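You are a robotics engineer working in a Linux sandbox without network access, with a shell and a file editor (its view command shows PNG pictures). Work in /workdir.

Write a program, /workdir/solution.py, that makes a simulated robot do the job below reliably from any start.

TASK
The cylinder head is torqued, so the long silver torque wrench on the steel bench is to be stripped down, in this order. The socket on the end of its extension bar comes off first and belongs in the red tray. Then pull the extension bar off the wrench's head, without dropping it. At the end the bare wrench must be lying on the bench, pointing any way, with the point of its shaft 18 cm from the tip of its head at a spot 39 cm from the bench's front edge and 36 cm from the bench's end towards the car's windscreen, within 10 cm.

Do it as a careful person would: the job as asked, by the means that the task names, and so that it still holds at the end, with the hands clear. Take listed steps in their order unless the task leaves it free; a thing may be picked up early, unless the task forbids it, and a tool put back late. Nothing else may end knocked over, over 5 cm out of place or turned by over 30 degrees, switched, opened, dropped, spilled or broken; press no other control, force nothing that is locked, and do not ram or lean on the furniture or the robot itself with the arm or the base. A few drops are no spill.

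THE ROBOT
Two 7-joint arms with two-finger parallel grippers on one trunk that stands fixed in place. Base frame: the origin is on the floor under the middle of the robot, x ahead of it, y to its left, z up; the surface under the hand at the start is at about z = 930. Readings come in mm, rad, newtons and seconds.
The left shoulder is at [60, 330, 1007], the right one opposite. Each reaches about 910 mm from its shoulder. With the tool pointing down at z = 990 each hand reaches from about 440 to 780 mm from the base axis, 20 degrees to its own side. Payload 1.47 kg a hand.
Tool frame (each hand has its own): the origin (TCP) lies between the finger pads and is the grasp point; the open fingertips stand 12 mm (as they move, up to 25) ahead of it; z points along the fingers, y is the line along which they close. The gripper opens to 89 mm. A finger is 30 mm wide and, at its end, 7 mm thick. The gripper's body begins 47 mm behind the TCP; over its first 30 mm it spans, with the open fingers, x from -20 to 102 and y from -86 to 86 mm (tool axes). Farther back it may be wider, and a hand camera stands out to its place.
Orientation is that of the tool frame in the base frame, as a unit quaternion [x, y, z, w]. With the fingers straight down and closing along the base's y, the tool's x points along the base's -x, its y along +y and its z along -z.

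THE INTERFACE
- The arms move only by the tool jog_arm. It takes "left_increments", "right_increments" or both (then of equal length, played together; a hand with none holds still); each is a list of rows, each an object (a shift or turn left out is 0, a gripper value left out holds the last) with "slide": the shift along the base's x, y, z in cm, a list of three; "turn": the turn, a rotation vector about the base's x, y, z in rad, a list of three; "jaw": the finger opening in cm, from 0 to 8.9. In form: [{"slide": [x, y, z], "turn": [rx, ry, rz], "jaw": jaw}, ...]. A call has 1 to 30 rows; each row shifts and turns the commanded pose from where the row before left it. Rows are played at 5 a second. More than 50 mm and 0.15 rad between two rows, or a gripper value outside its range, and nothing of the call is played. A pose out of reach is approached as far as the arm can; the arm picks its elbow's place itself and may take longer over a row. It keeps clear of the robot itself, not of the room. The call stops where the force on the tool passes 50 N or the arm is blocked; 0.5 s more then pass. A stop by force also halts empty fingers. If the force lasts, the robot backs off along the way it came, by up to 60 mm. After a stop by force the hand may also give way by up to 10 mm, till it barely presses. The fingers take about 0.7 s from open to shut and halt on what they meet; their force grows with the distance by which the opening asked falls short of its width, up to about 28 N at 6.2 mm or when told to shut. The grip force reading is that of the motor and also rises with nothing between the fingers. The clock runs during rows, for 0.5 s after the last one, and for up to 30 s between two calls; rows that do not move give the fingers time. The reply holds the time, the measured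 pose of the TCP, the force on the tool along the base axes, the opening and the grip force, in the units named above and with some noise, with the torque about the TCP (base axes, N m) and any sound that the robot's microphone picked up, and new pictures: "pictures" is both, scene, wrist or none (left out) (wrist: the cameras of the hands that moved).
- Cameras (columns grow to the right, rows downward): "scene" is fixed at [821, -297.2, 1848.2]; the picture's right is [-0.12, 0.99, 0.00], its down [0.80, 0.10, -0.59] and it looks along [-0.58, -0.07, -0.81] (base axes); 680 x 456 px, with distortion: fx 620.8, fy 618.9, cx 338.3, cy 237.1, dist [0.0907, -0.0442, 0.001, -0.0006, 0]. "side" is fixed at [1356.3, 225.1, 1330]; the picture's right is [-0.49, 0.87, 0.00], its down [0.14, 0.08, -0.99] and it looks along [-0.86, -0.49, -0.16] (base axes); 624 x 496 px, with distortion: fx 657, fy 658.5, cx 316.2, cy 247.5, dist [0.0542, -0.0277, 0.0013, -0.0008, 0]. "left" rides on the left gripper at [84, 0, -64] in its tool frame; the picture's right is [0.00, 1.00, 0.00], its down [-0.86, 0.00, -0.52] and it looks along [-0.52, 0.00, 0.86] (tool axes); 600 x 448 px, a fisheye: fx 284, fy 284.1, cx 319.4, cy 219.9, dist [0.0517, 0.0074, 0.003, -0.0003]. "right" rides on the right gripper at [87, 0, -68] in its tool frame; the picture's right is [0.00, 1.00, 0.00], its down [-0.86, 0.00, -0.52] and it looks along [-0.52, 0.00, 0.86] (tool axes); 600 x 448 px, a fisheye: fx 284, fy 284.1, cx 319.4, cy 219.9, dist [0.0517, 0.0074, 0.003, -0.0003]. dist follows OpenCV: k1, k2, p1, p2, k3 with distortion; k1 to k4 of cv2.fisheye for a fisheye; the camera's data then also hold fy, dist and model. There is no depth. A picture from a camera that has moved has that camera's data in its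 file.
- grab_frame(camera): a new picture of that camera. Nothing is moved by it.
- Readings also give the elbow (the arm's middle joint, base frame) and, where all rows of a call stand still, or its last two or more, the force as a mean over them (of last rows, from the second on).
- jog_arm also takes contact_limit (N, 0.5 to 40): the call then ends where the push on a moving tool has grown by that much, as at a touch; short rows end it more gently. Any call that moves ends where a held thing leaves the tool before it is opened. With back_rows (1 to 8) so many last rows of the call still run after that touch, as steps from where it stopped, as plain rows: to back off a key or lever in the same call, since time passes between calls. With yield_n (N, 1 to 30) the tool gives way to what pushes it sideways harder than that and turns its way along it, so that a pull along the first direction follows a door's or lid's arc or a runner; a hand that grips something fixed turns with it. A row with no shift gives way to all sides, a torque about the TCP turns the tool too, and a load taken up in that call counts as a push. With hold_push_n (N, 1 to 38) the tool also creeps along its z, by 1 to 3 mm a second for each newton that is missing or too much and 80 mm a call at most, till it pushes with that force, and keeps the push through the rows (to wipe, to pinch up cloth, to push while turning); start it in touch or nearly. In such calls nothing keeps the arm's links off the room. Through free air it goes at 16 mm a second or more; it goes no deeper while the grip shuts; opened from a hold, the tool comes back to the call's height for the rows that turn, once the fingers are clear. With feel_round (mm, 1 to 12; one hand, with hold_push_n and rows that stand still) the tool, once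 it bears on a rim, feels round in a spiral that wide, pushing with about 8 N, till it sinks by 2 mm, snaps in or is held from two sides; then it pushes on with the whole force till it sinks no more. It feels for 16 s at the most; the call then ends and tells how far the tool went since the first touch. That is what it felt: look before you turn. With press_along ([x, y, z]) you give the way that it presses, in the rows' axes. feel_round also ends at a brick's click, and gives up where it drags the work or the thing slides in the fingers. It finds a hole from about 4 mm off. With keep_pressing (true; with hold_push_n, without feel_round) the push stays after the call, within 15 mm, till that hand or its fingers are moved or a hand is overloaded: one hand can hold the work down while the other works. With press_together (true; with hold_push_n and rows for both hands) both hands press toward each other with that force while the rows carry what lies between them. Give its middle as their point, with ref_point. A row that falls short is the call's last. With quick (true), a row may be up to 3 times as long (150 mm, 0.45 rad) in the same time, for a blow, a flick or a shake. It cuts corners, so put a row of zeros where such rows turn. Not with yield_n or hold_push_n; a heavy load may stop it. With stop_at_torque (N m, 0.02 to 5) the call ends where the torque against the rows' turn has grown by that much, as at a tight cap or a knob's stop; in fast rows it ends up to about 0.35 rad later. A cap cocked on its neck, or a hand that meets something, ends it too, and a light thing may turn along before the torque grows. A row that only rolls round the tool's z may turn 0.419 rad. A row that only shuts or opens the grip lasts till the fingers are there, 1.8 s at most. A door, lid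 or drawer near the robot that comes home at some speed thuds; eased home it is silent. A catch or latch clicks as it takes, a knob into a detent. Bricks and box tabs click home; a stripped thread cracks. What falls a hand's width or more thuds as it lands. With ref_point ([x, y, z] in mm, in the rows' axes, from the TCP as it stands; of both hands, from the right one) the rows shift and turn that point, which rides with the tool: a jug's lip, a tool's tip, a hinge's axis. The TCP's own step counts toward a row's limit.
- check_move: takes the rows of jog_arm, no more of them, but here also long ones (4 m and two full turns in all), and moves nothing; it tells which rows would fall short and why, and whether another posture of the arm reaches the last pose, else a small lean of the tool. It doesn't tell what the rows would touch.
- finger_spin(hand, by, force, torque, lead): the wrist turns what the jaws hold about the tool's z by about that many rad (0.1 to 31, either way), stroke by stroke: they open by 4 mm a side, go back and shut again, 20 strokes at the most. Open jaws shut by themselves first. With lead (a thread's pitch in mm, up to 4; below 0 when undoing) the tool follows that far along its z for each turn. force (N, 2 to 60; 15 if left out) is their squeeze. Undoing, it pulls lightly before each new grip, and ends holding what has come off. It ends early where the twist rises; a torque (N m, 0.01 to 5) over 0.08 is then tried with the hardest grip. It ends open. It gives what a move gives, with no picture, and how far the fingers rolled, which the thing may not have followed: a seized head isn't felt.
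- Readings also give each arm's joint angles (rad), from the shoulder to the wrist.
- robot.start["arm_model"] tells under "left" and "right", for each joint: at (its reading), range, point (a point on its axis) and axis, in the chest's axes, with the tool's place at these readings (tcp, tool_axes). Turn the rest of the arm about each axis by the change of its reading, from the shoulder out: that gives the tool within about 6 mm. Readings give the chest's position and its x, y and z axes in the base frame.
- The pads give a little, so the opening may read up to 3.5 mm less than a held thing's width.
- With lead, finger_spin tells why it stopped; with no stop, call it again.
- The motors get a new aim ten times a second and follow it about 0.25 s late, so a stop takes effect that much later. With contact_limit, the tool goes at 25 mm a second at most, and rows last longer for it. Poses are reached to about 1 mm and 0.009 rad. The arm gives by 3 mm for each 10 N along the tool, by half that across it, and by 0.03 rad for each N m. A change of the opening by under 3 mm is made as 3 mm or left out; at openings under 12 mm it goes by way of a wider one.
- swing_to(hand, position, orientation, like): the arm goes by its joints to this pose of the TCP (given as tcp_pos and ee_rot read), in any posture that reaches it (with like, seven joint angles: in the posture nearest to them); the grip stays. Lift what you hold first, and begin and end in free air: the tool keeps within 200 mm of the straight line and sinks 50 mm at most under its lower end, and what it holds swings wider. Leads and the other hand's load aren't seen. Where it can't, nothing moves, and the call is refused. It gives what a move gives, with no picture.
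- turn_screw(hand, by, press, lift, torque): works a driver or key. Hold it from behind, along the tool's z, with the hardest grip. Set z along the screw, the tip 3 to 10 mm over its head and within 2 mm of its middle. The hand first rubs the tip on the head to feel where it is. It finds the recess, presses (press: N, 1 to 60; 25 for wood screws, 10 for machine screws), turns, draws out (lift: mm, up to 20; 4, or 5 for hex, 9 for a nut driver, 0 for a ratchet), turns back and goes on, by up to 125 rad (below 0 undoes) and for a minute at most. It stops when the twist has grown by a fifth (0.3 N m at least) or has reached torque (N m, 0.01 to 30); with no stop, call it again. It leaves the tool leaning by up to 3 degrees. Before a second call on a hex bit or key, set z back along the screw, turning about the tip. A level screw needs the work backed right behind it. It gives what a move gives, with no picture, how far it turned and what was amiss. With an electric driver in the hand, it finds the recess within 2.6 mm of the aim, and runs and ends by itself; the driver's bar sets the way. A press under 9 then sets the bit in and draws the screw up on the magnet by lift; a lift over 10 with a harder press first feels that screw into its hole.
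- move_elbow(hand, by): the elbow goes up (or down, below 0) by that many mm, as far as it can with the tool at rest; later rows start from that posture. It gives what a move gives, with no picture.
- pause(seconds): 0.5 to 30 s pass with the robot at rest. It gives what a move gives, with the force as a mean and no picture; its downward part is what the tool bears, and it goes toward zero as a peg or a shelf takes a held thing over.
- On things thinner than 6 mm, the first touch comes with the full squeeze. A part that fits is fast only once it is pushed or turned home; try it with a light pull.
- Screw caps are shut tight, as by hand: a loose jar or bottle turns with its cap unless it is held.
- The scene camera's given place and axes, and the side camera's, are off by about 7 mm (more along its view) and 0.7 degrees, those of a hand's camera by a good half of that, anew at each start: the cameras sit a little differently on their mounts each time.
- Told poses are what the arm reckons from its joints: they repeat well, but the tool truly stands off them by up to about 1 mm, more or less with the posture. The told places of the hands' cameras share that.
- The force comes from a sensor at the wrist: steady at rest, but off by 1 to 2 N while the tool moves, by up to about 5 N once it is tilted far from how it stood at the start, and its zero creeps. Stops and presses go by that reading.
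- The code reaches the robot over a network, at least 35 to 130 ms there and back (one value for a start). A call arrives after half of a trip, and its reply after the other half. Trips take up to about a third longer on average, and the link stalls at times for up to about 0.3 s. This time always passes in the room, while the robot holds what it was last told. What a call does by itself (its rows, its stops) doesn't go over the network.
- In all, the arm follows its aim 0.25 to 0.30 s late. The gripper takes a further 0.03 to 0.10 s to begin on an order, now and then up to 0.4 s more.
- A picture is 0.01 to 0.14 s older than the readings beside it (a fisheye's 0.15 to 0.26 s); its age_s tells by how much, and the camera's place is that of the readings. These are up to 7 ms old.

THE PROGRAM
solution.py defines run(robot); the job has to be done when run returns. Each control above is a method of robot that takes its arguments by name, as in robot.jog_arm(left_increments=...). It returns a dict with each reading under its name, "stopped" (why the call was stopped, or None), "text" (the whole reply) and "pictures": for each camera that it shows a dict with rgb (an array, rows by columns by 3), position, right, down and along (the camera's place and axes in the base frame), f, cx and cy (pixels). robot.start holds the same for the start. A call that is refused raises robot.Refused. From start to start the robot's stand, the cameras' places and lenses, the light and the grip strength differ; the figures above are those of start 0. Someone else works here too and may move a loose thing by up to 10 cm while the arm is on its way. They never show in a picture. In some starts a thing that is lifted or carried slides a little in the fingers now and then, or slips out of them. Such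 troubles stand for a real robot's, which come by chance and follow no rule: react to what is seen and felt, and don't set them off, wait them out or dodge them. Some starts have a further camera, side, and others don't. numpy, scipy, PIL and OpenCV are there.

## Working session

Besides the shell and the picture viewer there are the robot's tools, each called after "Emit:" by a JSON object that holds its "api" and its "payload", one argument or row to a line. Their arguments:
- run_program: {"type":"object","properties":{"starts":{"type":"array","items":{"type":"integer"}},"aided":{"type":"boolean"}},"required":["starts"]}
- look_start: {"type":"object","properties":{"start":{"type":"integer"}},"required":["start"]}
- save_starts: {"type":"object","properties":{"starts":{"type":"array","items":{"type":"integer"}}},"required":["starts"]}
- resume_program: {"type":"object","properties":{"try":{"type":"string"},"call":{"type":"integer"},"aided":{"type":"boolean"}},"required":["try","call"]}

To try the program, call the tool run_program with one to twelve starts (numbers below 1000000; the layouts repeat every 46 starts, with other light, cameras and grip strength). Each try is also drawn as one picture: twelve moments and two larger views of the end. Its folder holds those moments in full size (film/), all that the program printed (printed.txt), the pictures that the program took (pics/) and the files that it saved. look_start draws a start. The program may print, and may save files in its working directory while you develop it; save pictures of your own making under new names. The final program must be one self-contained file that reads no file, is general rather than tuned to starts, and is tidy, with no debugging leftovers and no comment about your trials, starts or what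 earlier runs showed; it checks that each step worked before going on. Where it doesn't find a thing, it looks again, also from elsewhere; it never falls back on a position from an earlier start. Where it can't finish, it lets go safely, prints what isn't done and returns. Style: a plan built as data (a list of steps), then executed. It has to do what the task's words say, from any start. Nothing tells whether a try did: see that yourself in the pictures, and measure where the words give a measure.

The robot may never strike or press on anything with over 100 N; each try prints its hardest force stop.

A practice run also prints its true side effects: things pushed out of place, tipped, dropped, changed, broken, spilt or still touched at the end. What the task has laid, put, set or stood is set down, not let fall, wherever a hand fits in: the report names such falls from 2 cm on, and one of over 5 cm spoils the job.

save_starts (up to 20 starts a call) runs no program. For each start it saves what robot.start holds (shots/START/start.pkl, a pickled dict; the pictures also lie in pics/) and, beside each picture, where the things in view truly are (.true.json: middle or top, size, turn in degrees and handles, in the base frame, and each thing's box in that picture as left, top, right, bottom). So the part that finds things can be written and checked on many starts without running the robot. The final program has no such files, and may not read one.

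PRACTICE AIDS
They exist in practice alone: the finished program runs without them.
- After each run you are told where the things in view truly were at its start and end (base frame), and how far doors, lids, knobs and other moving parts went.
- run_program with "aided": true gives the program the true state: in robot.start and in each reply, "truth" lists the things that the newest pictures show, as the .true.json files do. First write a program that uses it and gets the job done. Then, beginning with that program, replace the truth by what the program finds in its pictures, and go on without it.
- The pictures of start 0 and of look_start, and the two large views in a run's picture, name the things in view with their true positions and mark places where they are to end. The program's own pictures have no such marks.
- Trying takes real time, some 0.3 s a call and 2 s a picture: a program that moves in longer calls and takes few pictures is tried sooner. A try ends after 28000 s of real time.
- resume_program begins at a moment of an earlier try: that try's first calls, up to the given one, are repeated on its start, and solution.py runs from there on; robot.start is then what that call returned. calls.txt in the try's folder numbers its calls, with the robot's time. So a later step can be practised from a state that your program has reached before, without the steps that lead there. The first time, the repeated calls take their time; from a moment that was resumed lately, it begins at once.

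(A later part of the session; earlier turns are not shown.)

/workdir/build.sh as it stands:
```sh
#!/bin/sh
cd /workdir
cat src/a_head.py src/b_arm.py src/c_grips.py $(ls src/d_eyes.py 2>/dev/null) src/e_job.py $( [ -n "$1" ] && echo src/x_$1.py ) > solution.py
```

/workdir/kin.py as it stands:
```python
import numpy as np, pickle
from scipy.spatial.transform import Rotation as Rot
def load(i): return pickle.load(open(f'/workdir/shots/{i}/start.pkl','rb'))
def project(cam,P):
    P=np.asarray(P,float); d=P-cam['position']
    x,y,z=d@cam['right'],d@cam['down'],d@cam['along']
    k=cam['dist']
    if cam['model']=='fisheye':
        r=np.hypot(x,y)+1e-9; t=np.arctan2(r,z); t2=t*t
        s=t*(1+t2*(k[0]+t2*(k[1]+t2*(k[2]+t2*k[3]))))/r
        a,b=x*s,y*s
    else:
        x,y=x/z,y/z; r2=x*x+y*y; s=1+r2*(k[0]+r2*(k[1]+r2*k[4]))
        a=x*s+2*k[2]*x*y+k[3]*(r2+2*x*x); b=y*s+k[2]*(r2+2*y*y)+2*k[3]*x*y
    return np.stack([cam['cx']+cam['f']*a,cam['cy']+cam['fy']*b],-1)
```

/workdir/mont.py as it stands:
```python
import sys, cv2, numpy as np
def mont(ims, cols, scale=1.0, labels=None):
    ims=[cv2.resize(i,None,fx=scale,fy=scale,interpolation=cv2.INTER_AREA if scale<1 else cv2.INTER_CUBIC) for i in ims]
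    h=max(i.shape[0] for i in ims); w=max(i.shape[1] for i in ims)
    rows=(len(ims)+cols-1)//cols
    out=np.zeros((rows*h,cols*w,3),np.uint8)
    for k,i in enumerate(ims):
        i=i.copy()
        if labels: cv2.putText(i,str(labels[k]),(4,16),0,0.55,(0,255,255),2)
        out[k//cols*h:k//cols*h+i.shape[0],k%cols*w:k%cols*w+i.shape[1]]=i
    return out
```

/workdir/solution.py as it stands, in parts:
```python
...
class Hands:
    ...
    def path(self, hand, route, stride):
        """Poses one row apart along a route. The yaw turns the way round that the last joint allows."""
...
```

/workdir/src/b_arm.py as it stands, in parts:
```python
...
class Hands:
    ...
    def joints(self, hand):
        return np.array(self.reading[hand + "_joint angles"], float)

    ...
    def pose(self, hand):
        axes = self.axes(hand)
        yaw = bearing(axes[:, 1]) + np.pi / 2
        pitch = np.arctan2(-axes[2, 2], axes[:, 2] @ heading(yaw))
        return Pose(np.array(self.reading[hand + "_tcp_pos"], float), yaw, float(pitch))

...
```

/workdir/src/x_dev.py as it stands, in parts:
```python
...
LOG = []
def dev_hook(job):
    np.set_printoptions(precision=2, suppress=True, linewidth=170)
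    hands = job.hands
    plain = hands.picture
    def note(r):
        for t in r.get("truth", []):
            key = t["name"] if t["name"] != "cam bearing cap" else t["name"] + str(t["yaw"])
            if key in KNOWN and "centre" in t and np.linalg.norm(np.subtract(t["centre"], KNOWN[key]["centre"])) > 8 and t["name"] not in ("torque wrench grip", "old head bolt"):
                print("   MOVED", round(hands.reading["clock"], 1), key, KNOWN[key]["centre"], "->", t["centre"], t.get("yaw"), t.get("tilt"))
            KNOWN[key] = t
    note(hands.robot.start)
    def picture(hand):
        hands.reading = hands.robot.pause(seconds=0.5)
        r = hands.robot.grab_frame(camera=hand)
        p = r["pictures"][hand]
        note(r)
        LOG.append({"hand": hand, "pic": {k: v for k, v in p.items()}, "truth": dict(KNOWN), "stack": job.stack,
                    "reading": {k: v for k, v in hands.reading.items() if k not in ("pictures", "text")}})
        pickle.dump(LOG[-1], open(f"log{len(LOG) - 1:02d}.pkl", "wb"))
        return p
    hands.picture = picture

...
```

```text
[169] over stand right [495.3, -311.4, 1102.4] F [0.0, -0.6, -1.5] w 17.5 g 27.9 q [ 0.13  0.04 -0.06  1.57 -0.04  1.73 -0.24]  wrist z 1359.0
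   MOVED 170.1 extension bar [427.0, -428.0, 1043.0] -> [496.0, -312.0, 1031.0] -118.0 1
touch True [ 496.1 -310.8 1063.5] [ 495.07 -311.38 1042.  ] 17.5
   MOVED 177.2 extension bar [496.0, -312.0, 1031.0] -> [495.0, -313.0, 992.0] -118.0 0
[194] shaft right [292.7, -561.8, 958.3] F [0.2, -0.4, 0.2] w 21.1 g 27.9 q [-0.7  -0.48 -0.07  2.52 -0.04  1.1   1.62]  wrist z 1206.0
[197] lifted right [292.9, -561.5, 980.2] F [0.0, -0.1, -12.8] w 21.1 g 27.5 q [-0.7  -0.5  -0.07  2.47 -0.03  1.17  1.62]  wrist z 1228.0
weight [ 0.1  0.  12.9] [0.17, -0.17, -0.01]
   MOVED 197.8 torque wrench [317.0, -537.0, 956.0] -> [317.0, -537.0, 978.0] -136.0 1
[201] carried right [368.3, -692.5, 980.5] F [0.0, 0.0, -12.4] w 21.1 g 27.8 q [-0.72  0.01 -0.14  1.99 -0.    1.15  1.51]  wrist z 1227.0
weight [ 0.1 -0.1 12.5] [0.15, -0.17, 0.0]
[204] set right [368.6, -692.6, 958.4] F [-0.1, -0.5, -11.1] w 21.1 g 27.3 q [-0.72  0.03 -0.14  2.03  0.    1.08  1.5 ]  wrist z 1205.0
   MOVED 213.4 torque wrench [317.0, -537.0, 978.0] -> [393.0, -668.0, 956.0] -136.0 1

start 10: the program ran to its end; ended at 204 s after 134 calls; force stops 0; side effects: none; picture: runs/008_start10/film.png
truly, at the start (base frame, mm): extension bar middle [355.0, 495.0, 1024.0], turned -45.0 degrees; socket middle [356.0, 496.0, 1091.0], turned -45.0 degrees; red tray middle [356.0, 305.0, 941.0], turned -47.0 degrees; torque wrench middle [463.0, 386.0, 956.0], turned -45.0 degrees; steel bench middle top [601.0, 460.0, 930.0], turned -45.0 degrees; cam bearing cap middle [558.0, 622.0, 941.0], turned -36.0 degrees; cam bearing cap middle [504.0, 688.0, 941.0], turned -59.0 degrees; cam bearing cap middle [626.0, 569.0, 941.0], turned -49.0 degrees; cam bearing cap middle [684.0, 507.0, 941.0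], turned -28.0 degrees; torque wrench grip middle [633.0, 215.0, 947.0], turned to 360.0 degrees (shut 0.0, open 2448.0)
truly, at the end (base frame, mm): extension bar middle [240.0, 567.0, 992.0], turned -23.0 degrees; socket middle [357.0, 306.0, 953.0], turned -45.0 degrees; red tray middle [356.0, 305.0, 941.0], turned -47.0 degrees; torque wrench middle [598.0, 464.0, 956.0], turned -46.0 degrees; steel bench middle top [601.0, 460.0, 930.0], turned -45.0 degrees
truly, parts that move: torque wrench grip turns from 0 (shut) to 2448 (open) degrees: 360 at the start, 360 to 360 on the way, 360 at the end
ocket [355.0, 496.0, 1132.0] -> [356.0, 306.0, 1047.0] -45.0 0
touch True [356.5 305.4 965.7] [356. 305. 966.] 23.2
   MOVED 91.4 socket [356.0, 306.0, 1047.0] -> [357.0, 306.0, 953.0] -45.0 0
grips 0.55 right [-2. 31.] 0.27 left [ 90. 102.] 0.02 gap 17
[117] ready right [351.4, 393.6, 1021.8] F [-0.7, -0.1, -0.1] w 88.8 g 0.1 q [ 1.17  0.59  0.02  1.61 -0.04 -0.09  0.03] [ 1.45  0.62 -0.23  1.5   0.97  0.   -0.82] wrist z 1083.0
[128] press True [377.11 458.6  986.73] right [376.9, 458.4, 986.3] F [-1.0, -0.1, 0.6] w 0.0 g 22.8 q [ 1.19  0.9  -0.01  1.18 -0.04  0.03  0.04] [ 1.44  0.95 -0.34  1.09  0.87  0.13 -0.61] wrist z 1048.0
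[134] upper left [357.1, 496.9, 1072.6] F [-0.2, -0.3, 0.0] w 16.0 g 27.8 q [-0.86 -0.46  0.16  2.18  0.28  1.47  1.33] [-0.62 -0.46 -0.03  2.18  0.2   1.45  1.41] wrist z 1318.0
   pull 2.0 2.8 F 3.8 2.7 risen 0.0 [377.  458.4 986.2] 16.0 None
   pull 4.0 6.4 F 7.4 5.1 risen 0.1 [377.  458.3 986.2] 16.0 None
   pull 6.0 10.8 F 15.9 9.0 risen 0.3 [377.3 459.2 986.2] 16.0 None
   pull 6.0 16.8 F 16.4 13.2 risen 0.3 [377.3 459.1 986.1] 16.0 None
   pull 8.0 21.8 F 20.4 16.9 risen 0.4 [377.5 459.3 986.1] 15.5 None
   pull 10.0 27.1 F -2.3 19.2 risen 14.4 [378.8 460.1 985.5] 15.5 None
PEAK left 20.4
   MOVED 143.7 extension bar [357.0, 497.0, 1024.0] -> [357.0, 498.0, 1066.0] -46.0 1
[153] over stand left [240.5, 566.3, 1101.2] F [0.1, -0.2, -2.6] w 15.5 g 27.7 q [-1.05 -0.59 -0.02  2.19  0.19  1.57  1.41]  wrist z 1345.0
   MOVED 154.2 extension bar [357.0, 498.0, 1066.0] -> [240.0, 566.0, 1053.0] -23.0 1
touch True [ 240.8  566.  1041.2] [ 240.38  566.07 1042.  ] 15.5
   MOVED 162.5 extension bar [240.0, 566.0, 1053.0] -> [240.0, 567.0, 992.0] -23.0 0
[181] shaft left [490.0, 363.3, 958.9] F [0.3, 0.5, -0.3] w 21.2 g 27.5 q [-0.1  -0.12  0.02  2.19  0.    1.06 -0.88]  wrist z 1206.0
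[184] lifted left [489.9, 363.3, 980.9] F [-0.1, 0.0, -12.6] w 21.2 g 27.9 q [-0.1  -0.13  0.02  2.15 -0.    1.13 -0.88]  wrist z 1228.0
weight [ 0.1  0.1 12.5] [0.17, 0.16, 0.0]
   MOVED 184.5 torque wrench [466.0, 388.0, 956.0] -> [466.0, 388.0, 978.0] -46.0 1
[188] carried left [621.4, 439.3, 980.8] F [0.0, -0.2, -13.0] w 21.2 g 27.6 q [-0.16  0.34 -0.03  1.57  0.01  1.24 -1.  ]  wrist z 1228.0
weight [ 0.   0.3 12.9] [0.21, 0.17, 0.0]
[190] set left [621.8, 439.5, 959.3] F [0.0, 0.0, -12.4] w 21.2 g 27.6 q [-0.16  0.35 -0.03  1.61  0.01  1.18 -1.  ]  wrist z 1206.0
   MOVED 197.9 torque wrench [466.0, 388.0, 978.0] -> [598.0, 464.0, 956.0] -46.0 1

start 11: the program crashed; ended at 174 s after 115 calls; force stops 0; side effects: none; picture: runs/008_start11/film.png
truly, at the start (base frame, mm): extension bar middle [601.0, 49.0, 1024.0], turned -90.0 degrees; socket middle [602.0, 49.0, 1091.0], turned -90.0 degrees; red tray middle [465.0, -90.0, 941.0], turned -90.0 degrees; torque wrench middle [600.0, -105.0, 956.0], turned -90.0 degrees; steel bench middle top [750.0, -150.0, 930.0], turned -90.0 degrees
truly, at the end (base frame, mm): extension bar middle [629.0, 182.0, 992.0], turned -78.0 degrees; socket middle [465.0, -91.0, 953.0], turned -91.0 degrees; red tray middle [465.0, -90.0, 941.0], turned -90.0 degrees; torque wrench middle [602.0, -104.0, 956.0], turned -90.0 degrees; steel bench middle top [750.0, -150.0, 930.0], turned -90.0 degrees; torque wrench grip middle [601.0, -345.0, 947.0], turned to 360.0 degrees (shut 0.0, open 2448.0); cam bearing cap middle [842.0, -175.0, 941.0], turned -73.0 degrees; cam bearing cap middle [845.0, -90.0, 941.0], turned -94.0 degrees; cam bearing cap middle [834.0, -5.0, 941.0], turned -81.0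 degrees; cam bearing cap middle [843.0, 80.0, 941.0], turned -104.0 degrees
truly, parts that move: torque wrench grip turns from 0 (shut) to 2448 (open) degrees: 360 at the start, 360 to 360 on the way, 360 at the end
0] -90.0 1
touch True [465.5 -91.2 965.2] [465. -90. 966.] 23.2
   MOVED 94.3 socket [465.0, -90.0, 1048.0] -> [465.0, -91.0, 953.0] -91.0 0
grips 0.34 right [57. 26.] 0.17 left [-45.  58.] 0.16 gap 21
[116] ready right [606.1, -72.7, 1020.2] F [-3.0, 1.0, -1.9] w 88.7 g 0.1 q [ 0.09  0.36  0.01  1.73  1.19  1.3  -2.03] [-0.03  0.37  0.15  1.73  1.15  1.27 -2.01] wrist z 1159.0
[127] press True [603.17  -2.88 985.44] right [603.9, -2.2, 985.7] F [-2.9, 1.2, -1.7] w 0.0 g 23.0 q [ 0.18  0.44  0.08  1.72  1.25  1.15 -2.04] [ 0.08  0.44  0.2   1.73  1.21  1.11 -2.03] wrist z 1125.0
[133] upper left [603.3, 48.5, 1073.0] F [-0.6, 0.2, -0.1] w 16.0 g 28.0 q [-0.05  0.2   0.44  1.67  0.42  0.97 -1.08] [ 0.35  0.18 -0.01  1.67  0.53  1.   -1.15] wrist z 1263.0
   pull 2.0 2.8 F 5.0 4.5 risen 0.0 [603.8  -2.3 985.6] 16.0 None
   pull 4.0 5.9 F 11.6 8.5 risen 0.0 [604.   -2.4 985.6] 16.0 None
   pull 6.0 10.9 F 14.8 15.0 risen 0.0 [604.4  -2.5 985.5] 16.0 None
   pull 8.0 13.6 F 17.3 19.1 risen 0.1 [604.3  -2.7 985.4] 16.0 None
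   pull 10.0 15.1 F 19.9 19.9 risen 0.2 [604.5  -2.5 985.4] 16.0 None
   pull 12.0 17.9 F 22.3 23.9 risen 0.2 [604.5  -2.6 985.4] 16.0 None
   pull 14.0 19.6 F -0.5 25.9 risen 14.7 [605.3  -2.4 985.2] 16.0 None
PEAK left 22.3
   MOVED 146.2 extension bar [603.0, 49.0, 1024.0] -> [603.0, 50.0, 1066.0] -90.0 1
[154] over stand left [630.2, 180.1, 1102.4] F [-0.6, 0.1, -2.4] w 16.0 g 27.8 q [-0.19  0.11  0.32  1.69  0.47  1.04 -1.1 ]  wrist z 1294.0
   MOVED 154.6 extension bar [603.0, 50.0, 1066.0] -> [629.0, 181.0, 1053.0] -77.0 1
touch True [ 630.1  179.2 1041.4] [ 630.  180. 1042.] 16.0
   MOVED 163.7 extension bar [629.0, 181.0, 1053.0] -> [629.0, 182.0, 992.0] -78.0 0
Traceback (most recent call last):
  File "solution.py", line 769, in run
    job.carry_wrench()
    ~~~~~~~~~~~~~~~~^^
  File "solution.py", line 737, in carry_wrench
    hands.go(hand, above, grip.raised(150))
    ~~~~~~~~^^^^^^^^^^^^^^^^^^^^^^^^^^^^^^^
  File "solution.py", line 356, in go
    self.go_together({hand: route}, **options)
    ~~~~~~~~~~~~~~~~^^^^^^^^^^^^^^^^^^^^^^^^^^
  File "solution.py", line 353, in go_together
    raise Trouble(f"the {hand} hand did not get where it was sent")
<run_path>.Trouble: the right hand did not get where it was sent

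start 12: the program ran to its end; ended at 224 s after 141 calls; force stops 0; side effects: none; picture: runs/008_start12/film.png
truly, at the start (base frame, mm): extension bar middle [425.0, -426.0, 1024.0], turned -135.0 degrees; socket middle [425.0, -427.0, 1091.0], turned -135.0 degrees; red tray middle [230.0, -428.0, 941.0], turned -135.0 degrees; torque wrench middle [315.0, -534.0, 956.0], turned -135.0 degrees; steel bench middle top [389.0, -672.0, 930.0], turned -135.0 degrees; cam bearing cap middle [551.0, -629.0, 941.0], turned -126.0 degrees
truly, at the end (base frame, mm): extension bar middle [495.0, -312.0, 992.0], turned -118.0 degrees; socket middle [230.0, -429.0, 953.0], turned -136.0 degrees; red tray middle [230.0, -428.0, 941.0], turned -135.0 degrees; torque wrench middle [394.0, -668.0, 956.0], turned -135.0 degrees; steel bench middle top [389.0, -672.0, 930.0], turned -135.0 degrees
truly, parts that move: torque wrench grip turns from 0 (shut) to 2448 (open) degrees: 360 at the start, 360 to 360 on the way, 360 at the end
[143] upper right [424.8, -426.6, 1073.1] F [-0.2, -0.1, 0.6] w 16.7 g 28.0 q [ 0.03 -0.18 -0.24  1.89 -0.08  1.62 -0.19] [-0.15 -0.17 -0.07  1.89 -0.06  1.62 -0.22] wrist z 1330.0
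   pull 2.0 2.8 F 5.8 3.0 risen 0.0 [ 388.7 -441.5  984.9] 16.7 None
   pull 4.0 7.6 F 12.3 7.1 risen 0.0 [ 388.8 -441.6  984.8] 16.7 None
   pull 4.0 13.6 F 13.2 11.8 risen 0.1 [ 388.9 -441.8  984.7] 16.7 None
   pull 6.0 17.3 F 17.4 15.2 risen 0.2 [ 388.9 -441.8  984.7] 16.7 None
   pull 8.0 21.7 F 20.0 18.4 risen 0.3 [ 389.  -441.9  984.7] 16.7 None
   pull 10.0 25.6 F 22.0 21.4 risen 1.4 [ 389.4 -442.8  984.8] 17.2 None
   pull 12.0 28.8 F 21.9 23.8 risen 3.5 [ 389.3 -442.6  984.8] 17.2 None
   pull 14.0 30.3 F 21.8 24.7 risen 5.4 [ 389.2 -442.6  984.7] 17.2 None
   pull 16.0 31.1 F 19.4 25.9 risen 15.0 [ 389.6 -443.   984.7] 17.2 None
   pull 18.0 31.1 F 22.2 25.6 risen 15.3 [ 389.5 -443.   984.7] 17.2 None
   pull 20.0 31.5 F 19.4 26.3 risen 20.0 [ 389.5 -443.   984.6] 17.6 None
   pull 22.0 31.5 F 21.8 26.4 risen 20.0 [ 389.6 -443.   984.6] 17.6 None
   pull 24.0 31.5 F 23.1 26.3 risen 21.2 [ 389.6 -443.   984.6] 17.6 None
   pull 26.0 32.0 F -2.9 25.7 risen 35.3 [ 390.4 -443.3  984.3] 17.6 None
PEAK right 23.1
   MOVED 162.6 extension bar [425.0, -427.0, 1024.0] -> [426.0, -427.0, 1045.0] -135.0 1
[172] over stand right [494.6, -311.6, 1102.5] F [0.2, -0.6, -1.3] w 17.6 g 27.8 q [ 0.16  0.04 -0.1   1.57 -0.04  1.73 -0.24]  wrist z 1360.0
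   MOVED 173.0 extension bar [426.0, -427.0, 1045.0] -> [495.0, -311.0, 1033.0] -118.0 0
touch True [ 495.9 -311.1 1061.9] [ 495.07 -311.38 1042.  ] 17.6
   MOVED 180.4 extension bar [495.0, -311.0, 1033.0] -> [495.0, -312.0, 992.0] -118.0 0
[198] shaft right [291.8, -560.0, 957.5] F [-0.8, 0.8, 0.6] w 21.1 g 28.1 q [-0.68 -0.49 -0.09  2.53 -0.05  1.1   1.62]  wrist z 1204.0
[200] lifted right [292.0, -560.3, 979.6] F [0.2, 0.0, -12.0] w 21.1 g 27.8 q [-0.68 -0.51 -0.09  2.48 -0.05  1.17  1.62]  wrist z 1227.0
weight [ 0.  -0.2 12.5] [0.17, -0.13, 0.0]
   MOVED 201.3 torque wrench [316.0, -536.0, 956.0] -> [316.0, -536.0, 978.0] -135.0 1
[205] carried right [369.1, -692.2, 979.9] F [0.1, -0.1, -12.2] w 21.1 g 27.7 q [-0.7   0.01 -0.16  1.99 -0.    1.14  1.49]  wrist z 1227.0
weight [ 0.1 -0.1 12.7] [0.2, -0.17, -0.01]
[207] set right [369.4, -691.9, 957.8] F [0.2, -0.2, -11.3] w 21.1 g 28.1 q [-0.7   0.03 -0.16  2.04  0.    1.07  1.49]  wrist z 1204.0
   MOVED 216.7 torque wrench [316.0, -536.0, 978.0] -> [394.0, -668.0, 956.0] -135.0 1

start 13: the program ran to its end; ended at 211 s after 135 calls; force stops 0; side effects: none; picture: runs/008_start13/film.png
truly, at the start (base frame, mm): extension bar middle [355.0, 495.0, 1024.0], turned -45.0 degrees; socket middle [356.0, 496.0, 1091.0], turned -45.0 degrees; red tray middle [356.0, 305.0, 941.0], turned -47.0 degrees; torque wrench middle [463.0, 386.0, 956.0], turned -45.0 degrees; steel bench middle top [601.0, 460.0, 930.0], turned -45.0 degrees; cam bearing cap middle [558.0, 622.0, 941.0], turned -36.0 degrees; cam bearing cap middle [504.0, 688.0, 941.0], turned -59.0 degrees; cam bearing cap middle [626.0, 569.0, 941.0], turned -49.0 degrees
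truly, at the end (base frame, mm): extension bar middle [240.0, 567.0, 992.0], turned -22.0 degrees; socket middle [356.0, 305.0, 953.0], turned -45.0 degrees; red tray middle [356.0, 305.0, 941.0], turned -47.0 degrees; torque wrench middle [598.0, 463.0, 956.0], turned -46.0 degrees; steel bench middle top [601.0, 460.0, 930.0], turned -45.0 degrees
truly, parts that move: torque wrench grip turns from 0 (shut) to 2448 (open) degrees: 360 at the start, 360 to 360 on the way, 360 at the end
 [355.9 304.5 965.3] [356. 305. 966.] 23.2
   MOVED 93.9 socket [357.0, 305.0, 1048.0] -> [356.0, 305.0, 953.0] -45.0 0
grips 0.56 right [-2. 31.] 0.28 left [ 90. 102.] 0.02 gap 17
[121] ready right [350.1, 392.5, 1022.9] F [0.1, -0.1, -1.0] w 88.8 g 0.0 q [ 1.14  0.58  0.01  1.6  -0.33 -0.08  0.3 ] [ 1.45  0.62 -0.22  1.51  0.97 -0.   -0.82] wrist z 1088.0
[133] press True [376.12 458.59 986.73] right [375.0, 458.6, 986.6] F [0.6, -0.3, 0.0] w 0.0 g 19.4 q [ 1.13  0.9   0.06  1.18 -0.3   0.03  0.25] [ 1.44  0.95 -0.34  1.1   0.87  0.13 -0.61] wrist z 1050.0
[139] upper left [356.2, 497.1, 1073.5] F [0.5, -0.2, 0.3] w 16.0 g 28.0 q [-0.81 -0.46  0.12  2.18  0.26  1.47  1.34] [-0.62 -0.46 -0.03  2.18  0.2   1.45  1.41] wrist z 1318.0
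   pull 2.0 2.8 F 5.7 2.7 risen 0.0 [375.2 458.6 986.6] 16.0 None
   pull 4.0 7.7 F 11.9 6.4 risen 0.1 [375.4 458.8 986.6] 16.0 None
   pull 4.0 13.7 F 13.1 11.2 risen 0.1 [375.8 458.9 986.5] 16.0 None
   pull 6.0 17.8 F 15.0 14.0 risen 0.2 [375.7 458.8 986.4] 16.0 None
   pull 8.0 21.3 F 18.4 16.2 risen 0.2 [376.2 459.4 986.4] 16.0 None
   pull 10.0 25.7 F 22.2 20.2 risen 0.3 [376.2 459.5 986.3] 16.0 None
   pull 12.0 29.9 F -2.5 21.8 risen 14.3 [377.1 460.2 986. ] 16.0 None
PEAK left 22.2
   MOVED 149.9 extension bar [356.0, 497.0, 1024.0] -> [356.0, 497.0, 1065.0] -46.0 1
[159] over stand left [240.8, 565.6, 1101.4] F [0.2, -0.2, -1.9] w 16.0 g 27.4 q [-1.01 -0.59 -0.06  2.2   0.18  1.57  1.43]  wrist z 1345.0
   MOVED 160.3 extension bar [356.0, 497.0, 1065.0] -> [241.0, 566.0, 1052.0] -22.0 1
touch True [ 240.2  566.3 1041.7] [ 240.38  566.07 1042.  ] 16.0
   MOVED 169.1 extension bar [241.0, 566.0, 1052.0] -> [240.0, 567.0, 992.0] -22.0 0
[188] shaft left [488.6, 363.3, 959.2] F [0.6, 0.8, 0.4] w 21.2 g 28.1 q [-0.08 -0.13  0.    2.2  -0.    1.06 -0.87]  wrist z 1206.0
[189] lifted left [487.9, 363.8, 980.3] F [-0.1, -0.1, -12.7] w 21.2 g 27.4 q [-0.08 -0.14  0.    2.15 -0.01  1.13 -0.87]  wrist z 1228.0
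weight [ 0.2  0.1 12.9] [0.18, 0.17, 0.01]
   MOVED 190.5 torque wrench [465.0, 388.0, 956.0] -> [465.0, 388.0, 977.0] -46.0 1
[195] carried left [621.2, 438.8, 981.3] F [-0.1, -0.2, -12.6] w 21.2 g 27.7 q [-0.14  0.34 -0.06  1.57  0.02  1.24 -1.  ]  wrist z 1228.0
weight [ 0.2  0.2 12.8] [0.21, 0.18, 0.0]
[197] set left [621.7, 439.0, 959.5] F [-0.1, -0.3, -12.0] w 21.2 g 28.4 q [-0.14  0.35 -0.06  1.62  0.02  1.18 -1.  ]  wrist z 1205.0
   MOVED 205.6 torque wrench [465.0, 388.0, 977.0] -> [598.0, 463.0, 956.0] -46.0 1

start 14: the program crashed; ended at 176 s after 117 calls; force stops 0; side effects: none; picture: runs/008_start14/film.png
truly, at the start (base frame, mm): extension bar middle [601.0, 49.0, 1024.0], turned -90.0 degrees; socket middle [602.0, 49.0, 1091.0], turned -90.0 degrees; red tray middle [465.0, -90.0, 941.0], turned -90.0 degrees; torque wrench middle [600.0, -105.0, 956.0], turned -90.0 degrees; steel bench middle top [750.0, -150.0, 930.0], turned -90.0 degrees; torque wrench grip middle [600.0, -346.0, 947.0], turned to 360.0 degrees (shut 0.0, open 2448.0)
truly, at the end (base frame, mm): extension bar middle [569.0, 182.0, 992.0], turned -79.0 degrees; socket middle [465.0, -90.0, 953.0], turned -92.0 degrees; red tray middle [465.0, -90.0, 941.0], turned -90.0 degrees; torque wrench middle [603.0, -104.0, 956.0], turned -91.0 degrees; steel bench middle top [750.0, -150.0, 930.0], turned -90.0 degrees; torque wrench grip middle [601.0, -345.0, 947.0], turned to 360.0 degrees (shut 0.0, open 2448.0); cam bearing cap middle [842.0, -175.0, 941.0], turned -73.0 degrees; cam bearing cap middle [845.0, -90.0, 941.0], turned -94.0 degrees; cam bearing cap middle [834.0, -5.0, 941.0], turned -81.0 degrees; cam bearing cap middle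 [843.0, 80.0, 941.0], turned -104.0 degrees
truly, parts that move: torque wrench grip turns from 0 (shut) to 2448 (open) degrees: 360 at the start, 360 to 360 on the way, 360 at the end
1048.0] -90.0 1
touch True [464.9 -90.4 965.7] [465. -90. 966.] 23.2
   MOVED 95.7 socket [464.0, -91.0, 1048.0] -> [465.0, -90.0, 953.0] -92.0 0
grips 0.34 right [57. 26.] 0.17 left [-45.  58.] 0.16 gap 21
[118] ready right [607.3, -72.7, 1021.5] F [0.6, 0.2, 0.3] w 88.8 g 0.1 q [ 0.08  0.36  0.02  1.72  1.19  1.3  -2.02] [-0.03  0.37  0.16  1.73  1.15  1.26 -2.01] wrist z 1160.0
[129] press True [604.18  -1.88 985.44] right [604.0, -2.7, 985.7] F [0.9, 0.1, 1.0] w 0.0 g 22.4 q [ 0.17  0.44  0.09  1.72  1.25  1.15 -2.04] [ 0.07  0.44  0.21  1.73  1.21  1.1  -2.03] wrist z 1125.0
[136] upper left [604.1, 50.3, 1073.1] F [-0.5, 0.3, 2.0] w 16.0 g 28.0 q [-0.01  0.2   0.39  1.67  0.44  0.97 -1.1 ] [ 0.35  0.18 -0.01  1.67  0.53  1.   -1.15] wrist z 1264.0
   pull 2.0 2.8 F 5.0 4.4 risen 0.0 [603.8  -2.7 985.7] 16.0 None
   pull 4.0 6.0 F 11.1 8.7 risen 0.0 [604.   -2.7 985.6] 16.0 None
   pull 6.0 10.5 F 15.1 14.1 risen 0.1 [604.4  -2.8 985.6] 16.0 None
   pull 8.0 14.0 F 17.5 19.0 risen 0.1 [604.3  -2.9 985.5] 16.0 None
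   pull 10.0 15.7 F 20.0 22.2 risen 0.2 [604.9  -2.5 985.4] 16.0 None
   pull 12.0 17.0 F 22.3 23.4 risen 0.2 [604.8  -2.6 985.4] 16.0 None
   pull 14.0 19.0 F -0.4 24.2 risen 14.4 [605.4  -2.4 985.3] 16.0 None
PEAK left 22.3
   MOVED 148.3 extension bar [604.0, 50.0, 1024.0] -> [604.0, 50.0, 1066.0] -91.0 2
[156] over stand left [569.7, 179.8, 1101.5] F [-0.2, -0.3, 0.3] w 16.0 g 27.6 q [-0.15 -0.09  0.26  1.91  0.55  1.05 -1.18]  wrist z 1295.0
   MOVED 157.1 extension bar [604.0, 50.0, 1066.0] -> [570.0, 181.0, 1053.0] -80.0 2
touch True [ 570.2  179.7 1041.7] [ 570.  180. 1042.] 16.0
   MOVED 165.8 extension bar [570.0, 181.0, 1053.0] -> [569.0, 182.0, 992.0] -79.0 0
Traceback (most recent call last):
  File "solution.py", line 769, in run
    job.carry_wrench()
    ~~~~~~~~~~~~~~~~^^
  File "solution.py", line 737, in carry_wrench
    hands.go(hand, above, grip.raised(150))
    ~~~~~~~~^^^^^^^^^^^^^^^^^^^^^^^^^^^^^^^
  File "solution.py", line 356, in go
    self.go_together({hand: route}, **options)
    ~~~~~~~~~~~~~~~~^^^^^^^^^^^^^^^^^^^^^^^^^^
  File "solution.py", line 353, in go_together
    raise Trouble(f"the {hand} hand did not get where it was sent")
<run_path>.Trouble: the right hand did not get where it was sent
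```

```bash
cd /workdir && tail -4 runs/008_start5/calls.txt | cut -c1-600; grep -h -B2 PEAK runs/008*/printed.txt | grep -v '^--' | awk '/pull/{printf "%s/%s ", $5,$8} /PEAK/{print $0}' | paste - - ; grep -h MOVED runs/008*/printed.txt | grep -v 'socket\|extension' | awk '{print $3,$4}' | sort | uniq -c
```

```text
112 162.0 s jog_arm
113 163.0 s pause
114 163.1 s grab_frame
115 165.8 s jog_arm
21.0/0.4 -2.5/15.0 PEAK left 21.0	20.4/0.4 -2.3/14.4 PEAK left 20.4
19.5/0.1 -0.6/14.3 PEAK left 19.5	22.3/0.2 -0.5/14.7 PEAK left 22.3
19.9/0.3 -3.5/15.0 PEAK right 19.9	23.1/21.2 -2.9/35.3 PEAK right 23.1
21.7/0.5 0.8/11.2 PEAK left 21.7	22.2/0.3 -2.5/14.3 PEAK left 22.2
20.1/0.4 -2.8/14.7 PEAK left 20.1	22.3/0.2 -0.4/14.4 PEAK left 22.3
0.3/9.4 0.5/11.1 PEAK right 19.5	22.4/1.1 -2.6/15.6 PEAK right 22.4
20.5/0.4 0.4/12.4 PEAK left 20.5	21.8/0.3 -2.7/14.5 PEAK left 21.8
19.5/0.2 -1.1/14.6 PEAK left 19.5	21.7/0.2 -0.2/14.5 PEAK left 21.7
21.7/0.3 -2.6/15.2 PEAK right 21.7	23.4/1.2 -2.6/15.3 PEAK right 23.4
22.4/0.3 -2.5/14.8 PEAK left 22.4	23.8/0.5 -2.4/14.5 PEAK left 23.8
20.6/0.2 0.6/18.4 PEAK left 20.6	21.7/0.1 0.3/14.2 PEAK left 21.7
21.7/0.3 0.5/10.9 PEAK right 21.7	21.0/22.5 -6.5/36.7 PEAK right 22.7
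     16 torque wrench
```

View /workdir/runs/008_start5/film.png

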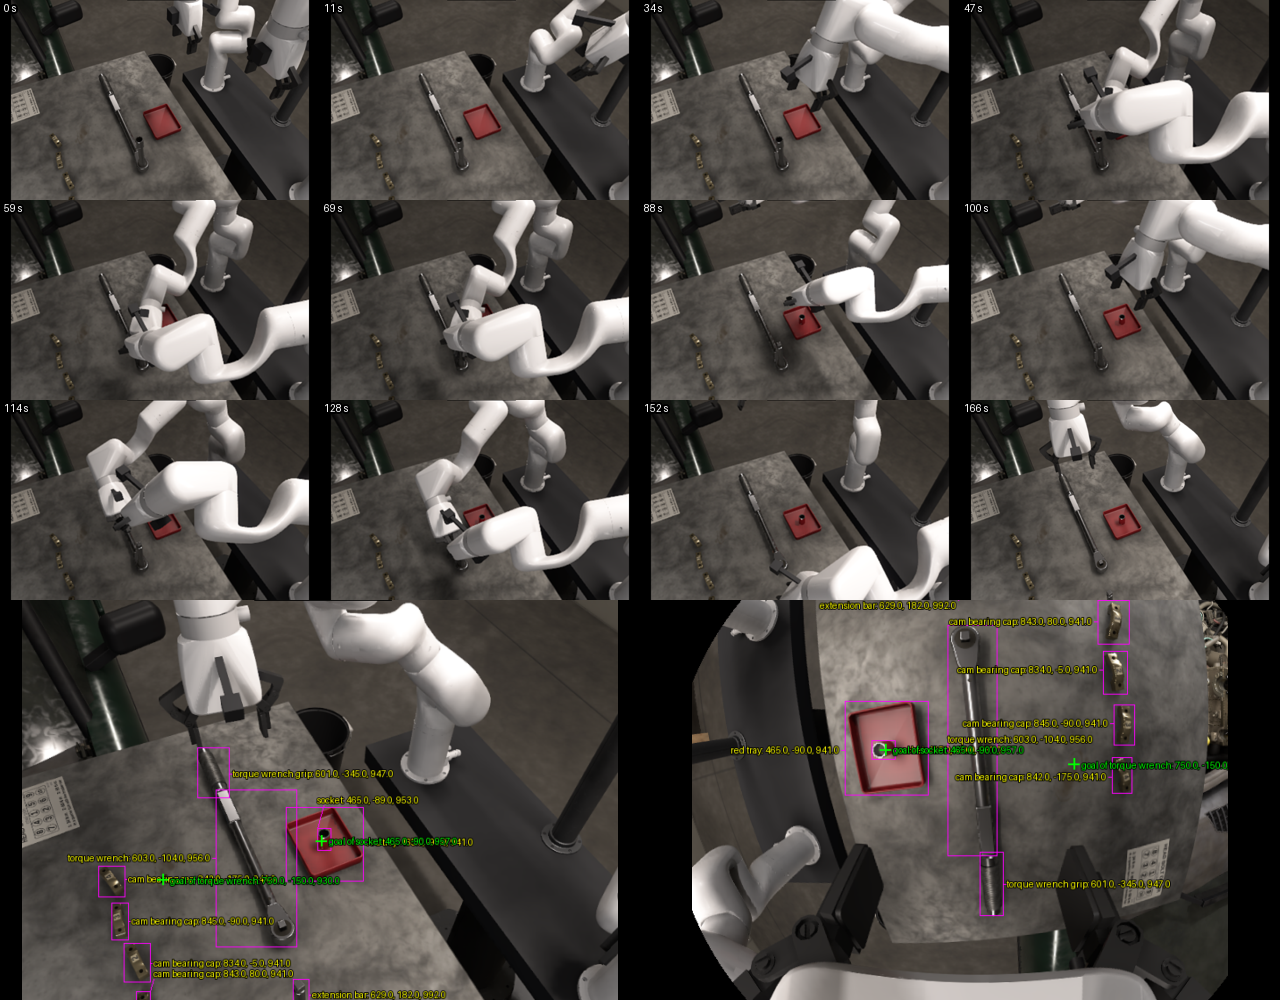

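```bash
cd /workdir && python - <<'E'
p='src/x_dev.py'
s=open(p).read()
s=s.replace('''def dev_hook(job):
''','''_print = print
_out = open("dev.txt", "w")
def print(*a):
    _print(*a, file=_out, flush=True)

def dev_hook(job):
    play = job.hands.play
    def logged(rows, **options):
        r = play(rows, **options)
        t = job.hands.reading["text"]
        first = t.split("\\n")[0]
        if "short" in t or r:
            print("   REPLY", first[:400])
        return r
    job.hands.play = logged
''')
open(p,'w').write(s)
E
python - <<'E'
import sys; sys.path.insert(0,'/workdir')
from solution import *
E
rm -f dev.txt; ./build.sh dev
```

```text
(no output)
```

Emit:
{"api": "run_program", "payload": {
  "starts": [5],
  "aided": true
}}

```text
start 5: the program crashed; ended at 173 s after 116 calls; force stops 0; side effects: none; picture: runs/009_start5/film.png
truly, at the start (base frame, mm): extension bar middle [601.0, 49.0, 1024.0], turned -90.0 degrees; socket middle [602.0, 49.0, 1091.0], turned -90.0 degrees; red tray middle [465.0, -90.0, 941.0], turned -90.0 degrees; torque wrench middle [600.0, -105.0, 956.0], turned -90.0 degrees; steel bench middle top [750.0, -150.0, 930.0], turned -90.0 degrees; torque wrench grip middle [600.0, -346.0, 947.0], turned to 360.0 degrees (shut 0.0, open 2448.0)
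truly, at the end (base frame, mm): extension bar middle [628.0, 182.0, 992.0], turned -77.0 degrees; socket middle [465.0, -91.0, 953.0], turned -91.0 degrees; red tray middle [465.0, -90.0, 941.0], turned -90.0 degrees; torque wrench middle [602.0, -104.0, 956.0], turned -90.0 degrees; steel bench middle top [750.0, -150.0, 930.0], turned -90.0 degrees; torque wrench grip middle [601.0, -345.0, 947.0], turned to 360.0 degrees (shut 0.0, open 2448.0); cam bearing cap middle [842.0, -175.0, 941.0], turned -73.0 degrees; cam bearing cap middle [845.0, -90.0, 941.0], turned -94.0 degrees; cam bearing cap middle [834.0, -5.0, 941.0], turned -81.0 degrees; cam bearing cap middle [843.0, 80.0, 941.0], turned -104.0 degrees
truly, parts that move: torque wrench grip turns from 0 (shut) to 2448 (open) degrees: 360 at the start, 360 to 360 on the way, 360 at the end
Traceback (most recent call last):
  File "solution.py", line 769, in run
    job.carry_wrench()
    ~~~~~~~~~~~~~~~~^^
  File "solution.py", line 737, in carry_wrench
    hands.go(hand, above, grip.raised(150))
    ~~~~~~~~^^^^^^^^^^^^^^^^^^^^^^^^^^^^^^^
  File "solution.py", line 356, in go
    self.go_together({hand: route}, **options)
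    ~~~~~~~~~~~~~~~~^^^^^^^^^^^^^^^^^^^^^^^^^^
  File "solution.py", line 353, in go_together
    raise Trouble(f"the {hand} hand did not get where it was sent")
<run_path>.Trouble: the right hand did not get where it was sent
```

```bash
cd /workdir && tail -3 runs/009_start5/dev.txt; grep REPLY runs/009_start5/dev.txt; python - <<'E'
import pickle,glob,numpy as np
f=sorted(glob.glob('runs/009_start5/log*.pkl'))[-1]
L=pickle.load(open(f,'rb')); r=L['reading']
print(r['right_tcp_pos'],r['right_joint angles'],r['right_ee_rot'])
from kin import load
s=load(5); print(np.round(s['arm_model']['right']['range'],2).tolist())
E
```

```text
touch True [ 630.1  179.5 1041.7] [ 630.  180. 1042.] 16.0
   MOVED 162.5 extension bar [628.0, 182.0, 1053.0] -> [628.0, 182.0, 992.0] -77.0 0
   REPLY clock: 173.2
   REPLY clock: 87.8
   REPLY clock: 124.6
   REPLY clock: 155.7
   REPLY clock: 173.2
[449.7, -171.6, 1230.1] [-0.379, -0.541, 0.487, 1.857, 0.374, 1.347, -0.291] [0.958, 0.188, 0.213, -0.042]
[[-3.05, 3.05], [-2.02, 2.06], [-3.05, 3.05], [-0.05, 3.16], [-3.05, 3.05], [-1.66, 3.11], [-3.05, 3.05]]
```

```bash
cd /workdir && python - <<'E'
p='src/x_dev.py'
s=open(p).read()
s=s.replace('''        first = t.split("\\n")[0]
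        if "short" in t or r:
            print("   REPLY", first[:400])
''','''        if "short" in t or r:
            print("   REPLY", round(job.hands.reading["clock"]), [l[:500] for l in t.split("\\n") if "short" in l or "stopped" in l], {h: (job.hands.pose(h).pos, job.hands.joints(h)) for h in rows})
''')
open(p,'w').write(s)
E
./build.sh dev
```

```text
(no output)
```

Emit:
{"api": "run_program", "payload": {
  "starts": [5],
  "aided": true
}}

```text
start 5: the program crashed; ended at 175 s after 118 calls; force stops 0; side effects: none; picture: runs/010_start5/film.png
truly, at the start (base frame, mm): extension bar middle [601.0, 49.0, 1024.0], turned -90.0 degrees; socket middle [602.0, 49.0, 1091.0], turned -90.0 degrees; red tray middle [465.0, -90.0, 941.0], turned -90.0 degrees; torque wrench middle [600.0, -105.0, 956.0], turned -90.0 degrees; steel bench middle top [750.0, -150.0, 930.0], turned -90.0 degrees; torque wrench grip middle [600.0, -346.0, 947.0], turned to 360.0 degrees (shut 0.0, open 2448.0)
truly, at the end (base frame, mm): extension bar middle [569.0, 183.0, 992.0], turned -79.0 degrees; socket middle [465.0, -91.0, 953.0], turned -91.0 degrees; red tray middle [465.0, -90.0, 941.0], turned -90.0 degrees; torque wrench middle [603.0, -104.0, 956.0], turned -90.0 degrees; steel bench middle top [750.0, -150.0, 930.0], turned -90.0 degrees; torque wrench grip middle [601.0, -345.0, 947.0], turned to 360.0 degrees (shut 0.0, open 2448.0); cam bearing cap middle [842.0, -175.0, 941.0], turned -73.0 degrees; cam bearing cap middle [845.0, -90.0, 941.0], turned -94.0 degrees; cam bearing cap middle [834.0, -5.0, 941.0], turned -81.0 degrees; cam bearing cap middle [843.0, 80.0, 941.0], turned -104.0 degrees
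truly, parts that move: torque wrench grip turns from 0 (shut) to 2448 (open) degrees: 360 at the start, 360 to 360 on the way, 360 at the end
Traceback (most recent call last):
  File "solution.py", line 769, in run
    job.carry_wrench()
    ~~~~~~~~~~~~~~~~^^
  File "solution.py", line 737, in carry_wrench
    hands.go(hand, above, grip.raised(150))
    ~~~~~~~~^^^^^^^^^^^^^^^^^^^^^^^^^^^^^^^
  File "solution.py", line 356, in go
    self.go_together({hand: route}, **options)
    ~~~~~~~~~~~~~~~~^^^^^^^^^^^^^^^^^^^^^^^^^^
  File "solution.py", line 353, in go_together
    raise Trouble(f"the {hand} hand did not get where it was sent")
<run_path>.Trouble: the right hand did not get where it was sent
```

```bash
cd /workdir && grep REPLY runs/010_start5/dev.txt
```

```text
   REPLY 91 ["stopped in row 7 (left hand): the force on the tool changed by as much as was asked; the commanded pose now lies on the row's line, as far along as the tool got"] {'left': (array([465.1, -90.5, 965.9]), array([ 0.17,  0.16,  0.54,  2.07,  0.81,  0.6 , -1.45]))}
   REPLY 129 ["stopped in row 7 (right hand): the force on the tool changed by as much as was asked; the commanded pose now lies on the row's line, as far along as the tool got"] {'right': (array([604.6,  -1.3, 986. ]), array([ 0.15,  0.44,  0.12,  1.72,  1.24,  1.13, -2.03]))}
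   REPLY 160 ["stopped in row 7 (left hand): the force on the tool changed by as much as was asked; the commanded pose now lies on the row's line, as far along as the tool got"] {'left': (array([ 571.1,  180.1, 1041.3]), array([-0.22, -0.07,  0.35,  2.04,  0.6 ,  0.91, -1.25]))}
   REPLY 175 ['right hand out of reach, approached as far as the arm can: row 10 (row 10: the arm is stretched; short by 11.0 mm and 0.087 rad)'] {'right': (array([ 592.9, -140. , 1229.8]), array([ 0.07,  0.65,  0.55,  0.4 , -0.1 ,  2.01, -1.04]))}
```

```bash
cd /workdir
cat > ds.py <<'E'
import pickle,glob,numpy as np,cv2
from mont import mont
def logs(run): return [pickle.load(open(f,'rb')) for f in sorted(glob.glob(f'/workdir/runs/{run}/log*.pkl'))]
def save(im,name='m.png'): cv2.imwrite('/workdir/'+name,im[...,::-1] if im.ndim==3 else im)
E
python - <<'E'
from ds import *
ims=[]
for r in ('008_start3','008_start4','008_start5'):
    ims+=[l['pic']['rgb'] for l in logs(r)[:6]]
save(mont(ims,6,0.55,labels=[k%6 for k in range(18)]))
print({k:(v if k!='rgb' else v.shape) for k,v in logs('008_start3')[0]['pic'].items()})
E
```

```text
{'position': array([ 426.1,  329. , 1413.8]), 'right': array([-1.7e-03, -1.0e+00, -6.0e-04]), 'down': array([-0.9995,  0.0017, -0.0315]), 'along': array([ 3.150e-02,  5.000e-04, -9.995e-01]), 'f': 284.0, 'cx': 319.4, 'cy': 219.9, 'fy': 284.1, 'dist': array([ 0.0517,  0.0074,  0.003 , -0.0003]), 'model': 'fisheye', 'age_s': 0.197, 'rgb': (448, 600, 3)}
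```

View /workdir/m.png

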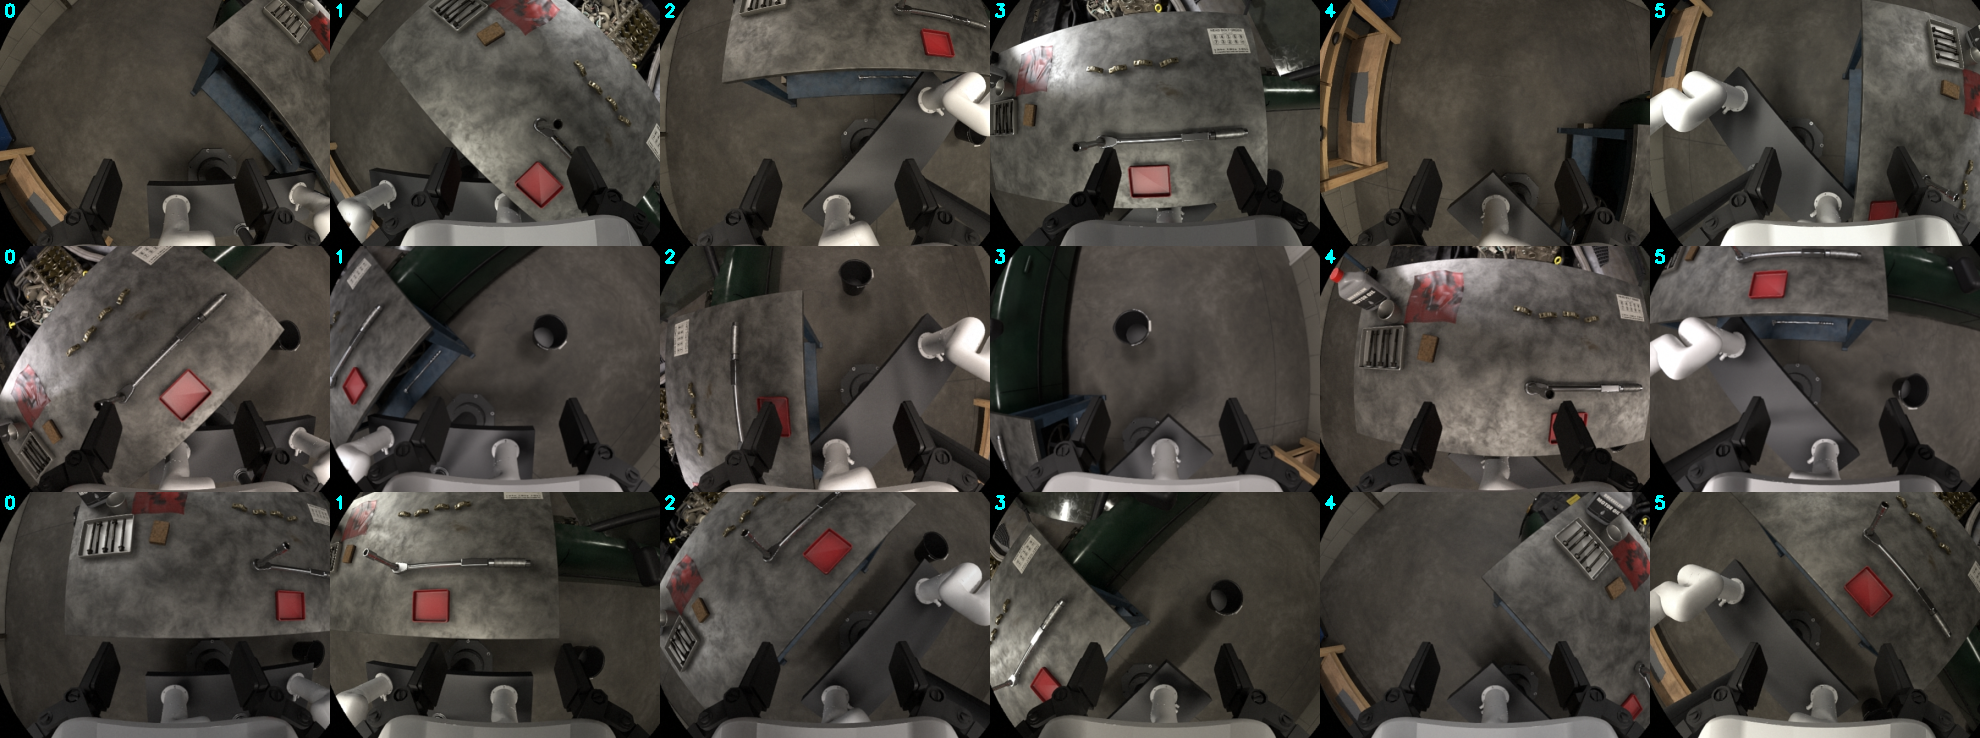

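```bash
cd /workdir && python - <<'E'
from ds import *
L=logs('008_start3')
save(mont([l['pic']['rgb'] for l in L[6:30]],6,0.55,labels=[f"{k} {L[k]['hand']}" for k in range(6,30)]))
E
```

```text
(no output)
```

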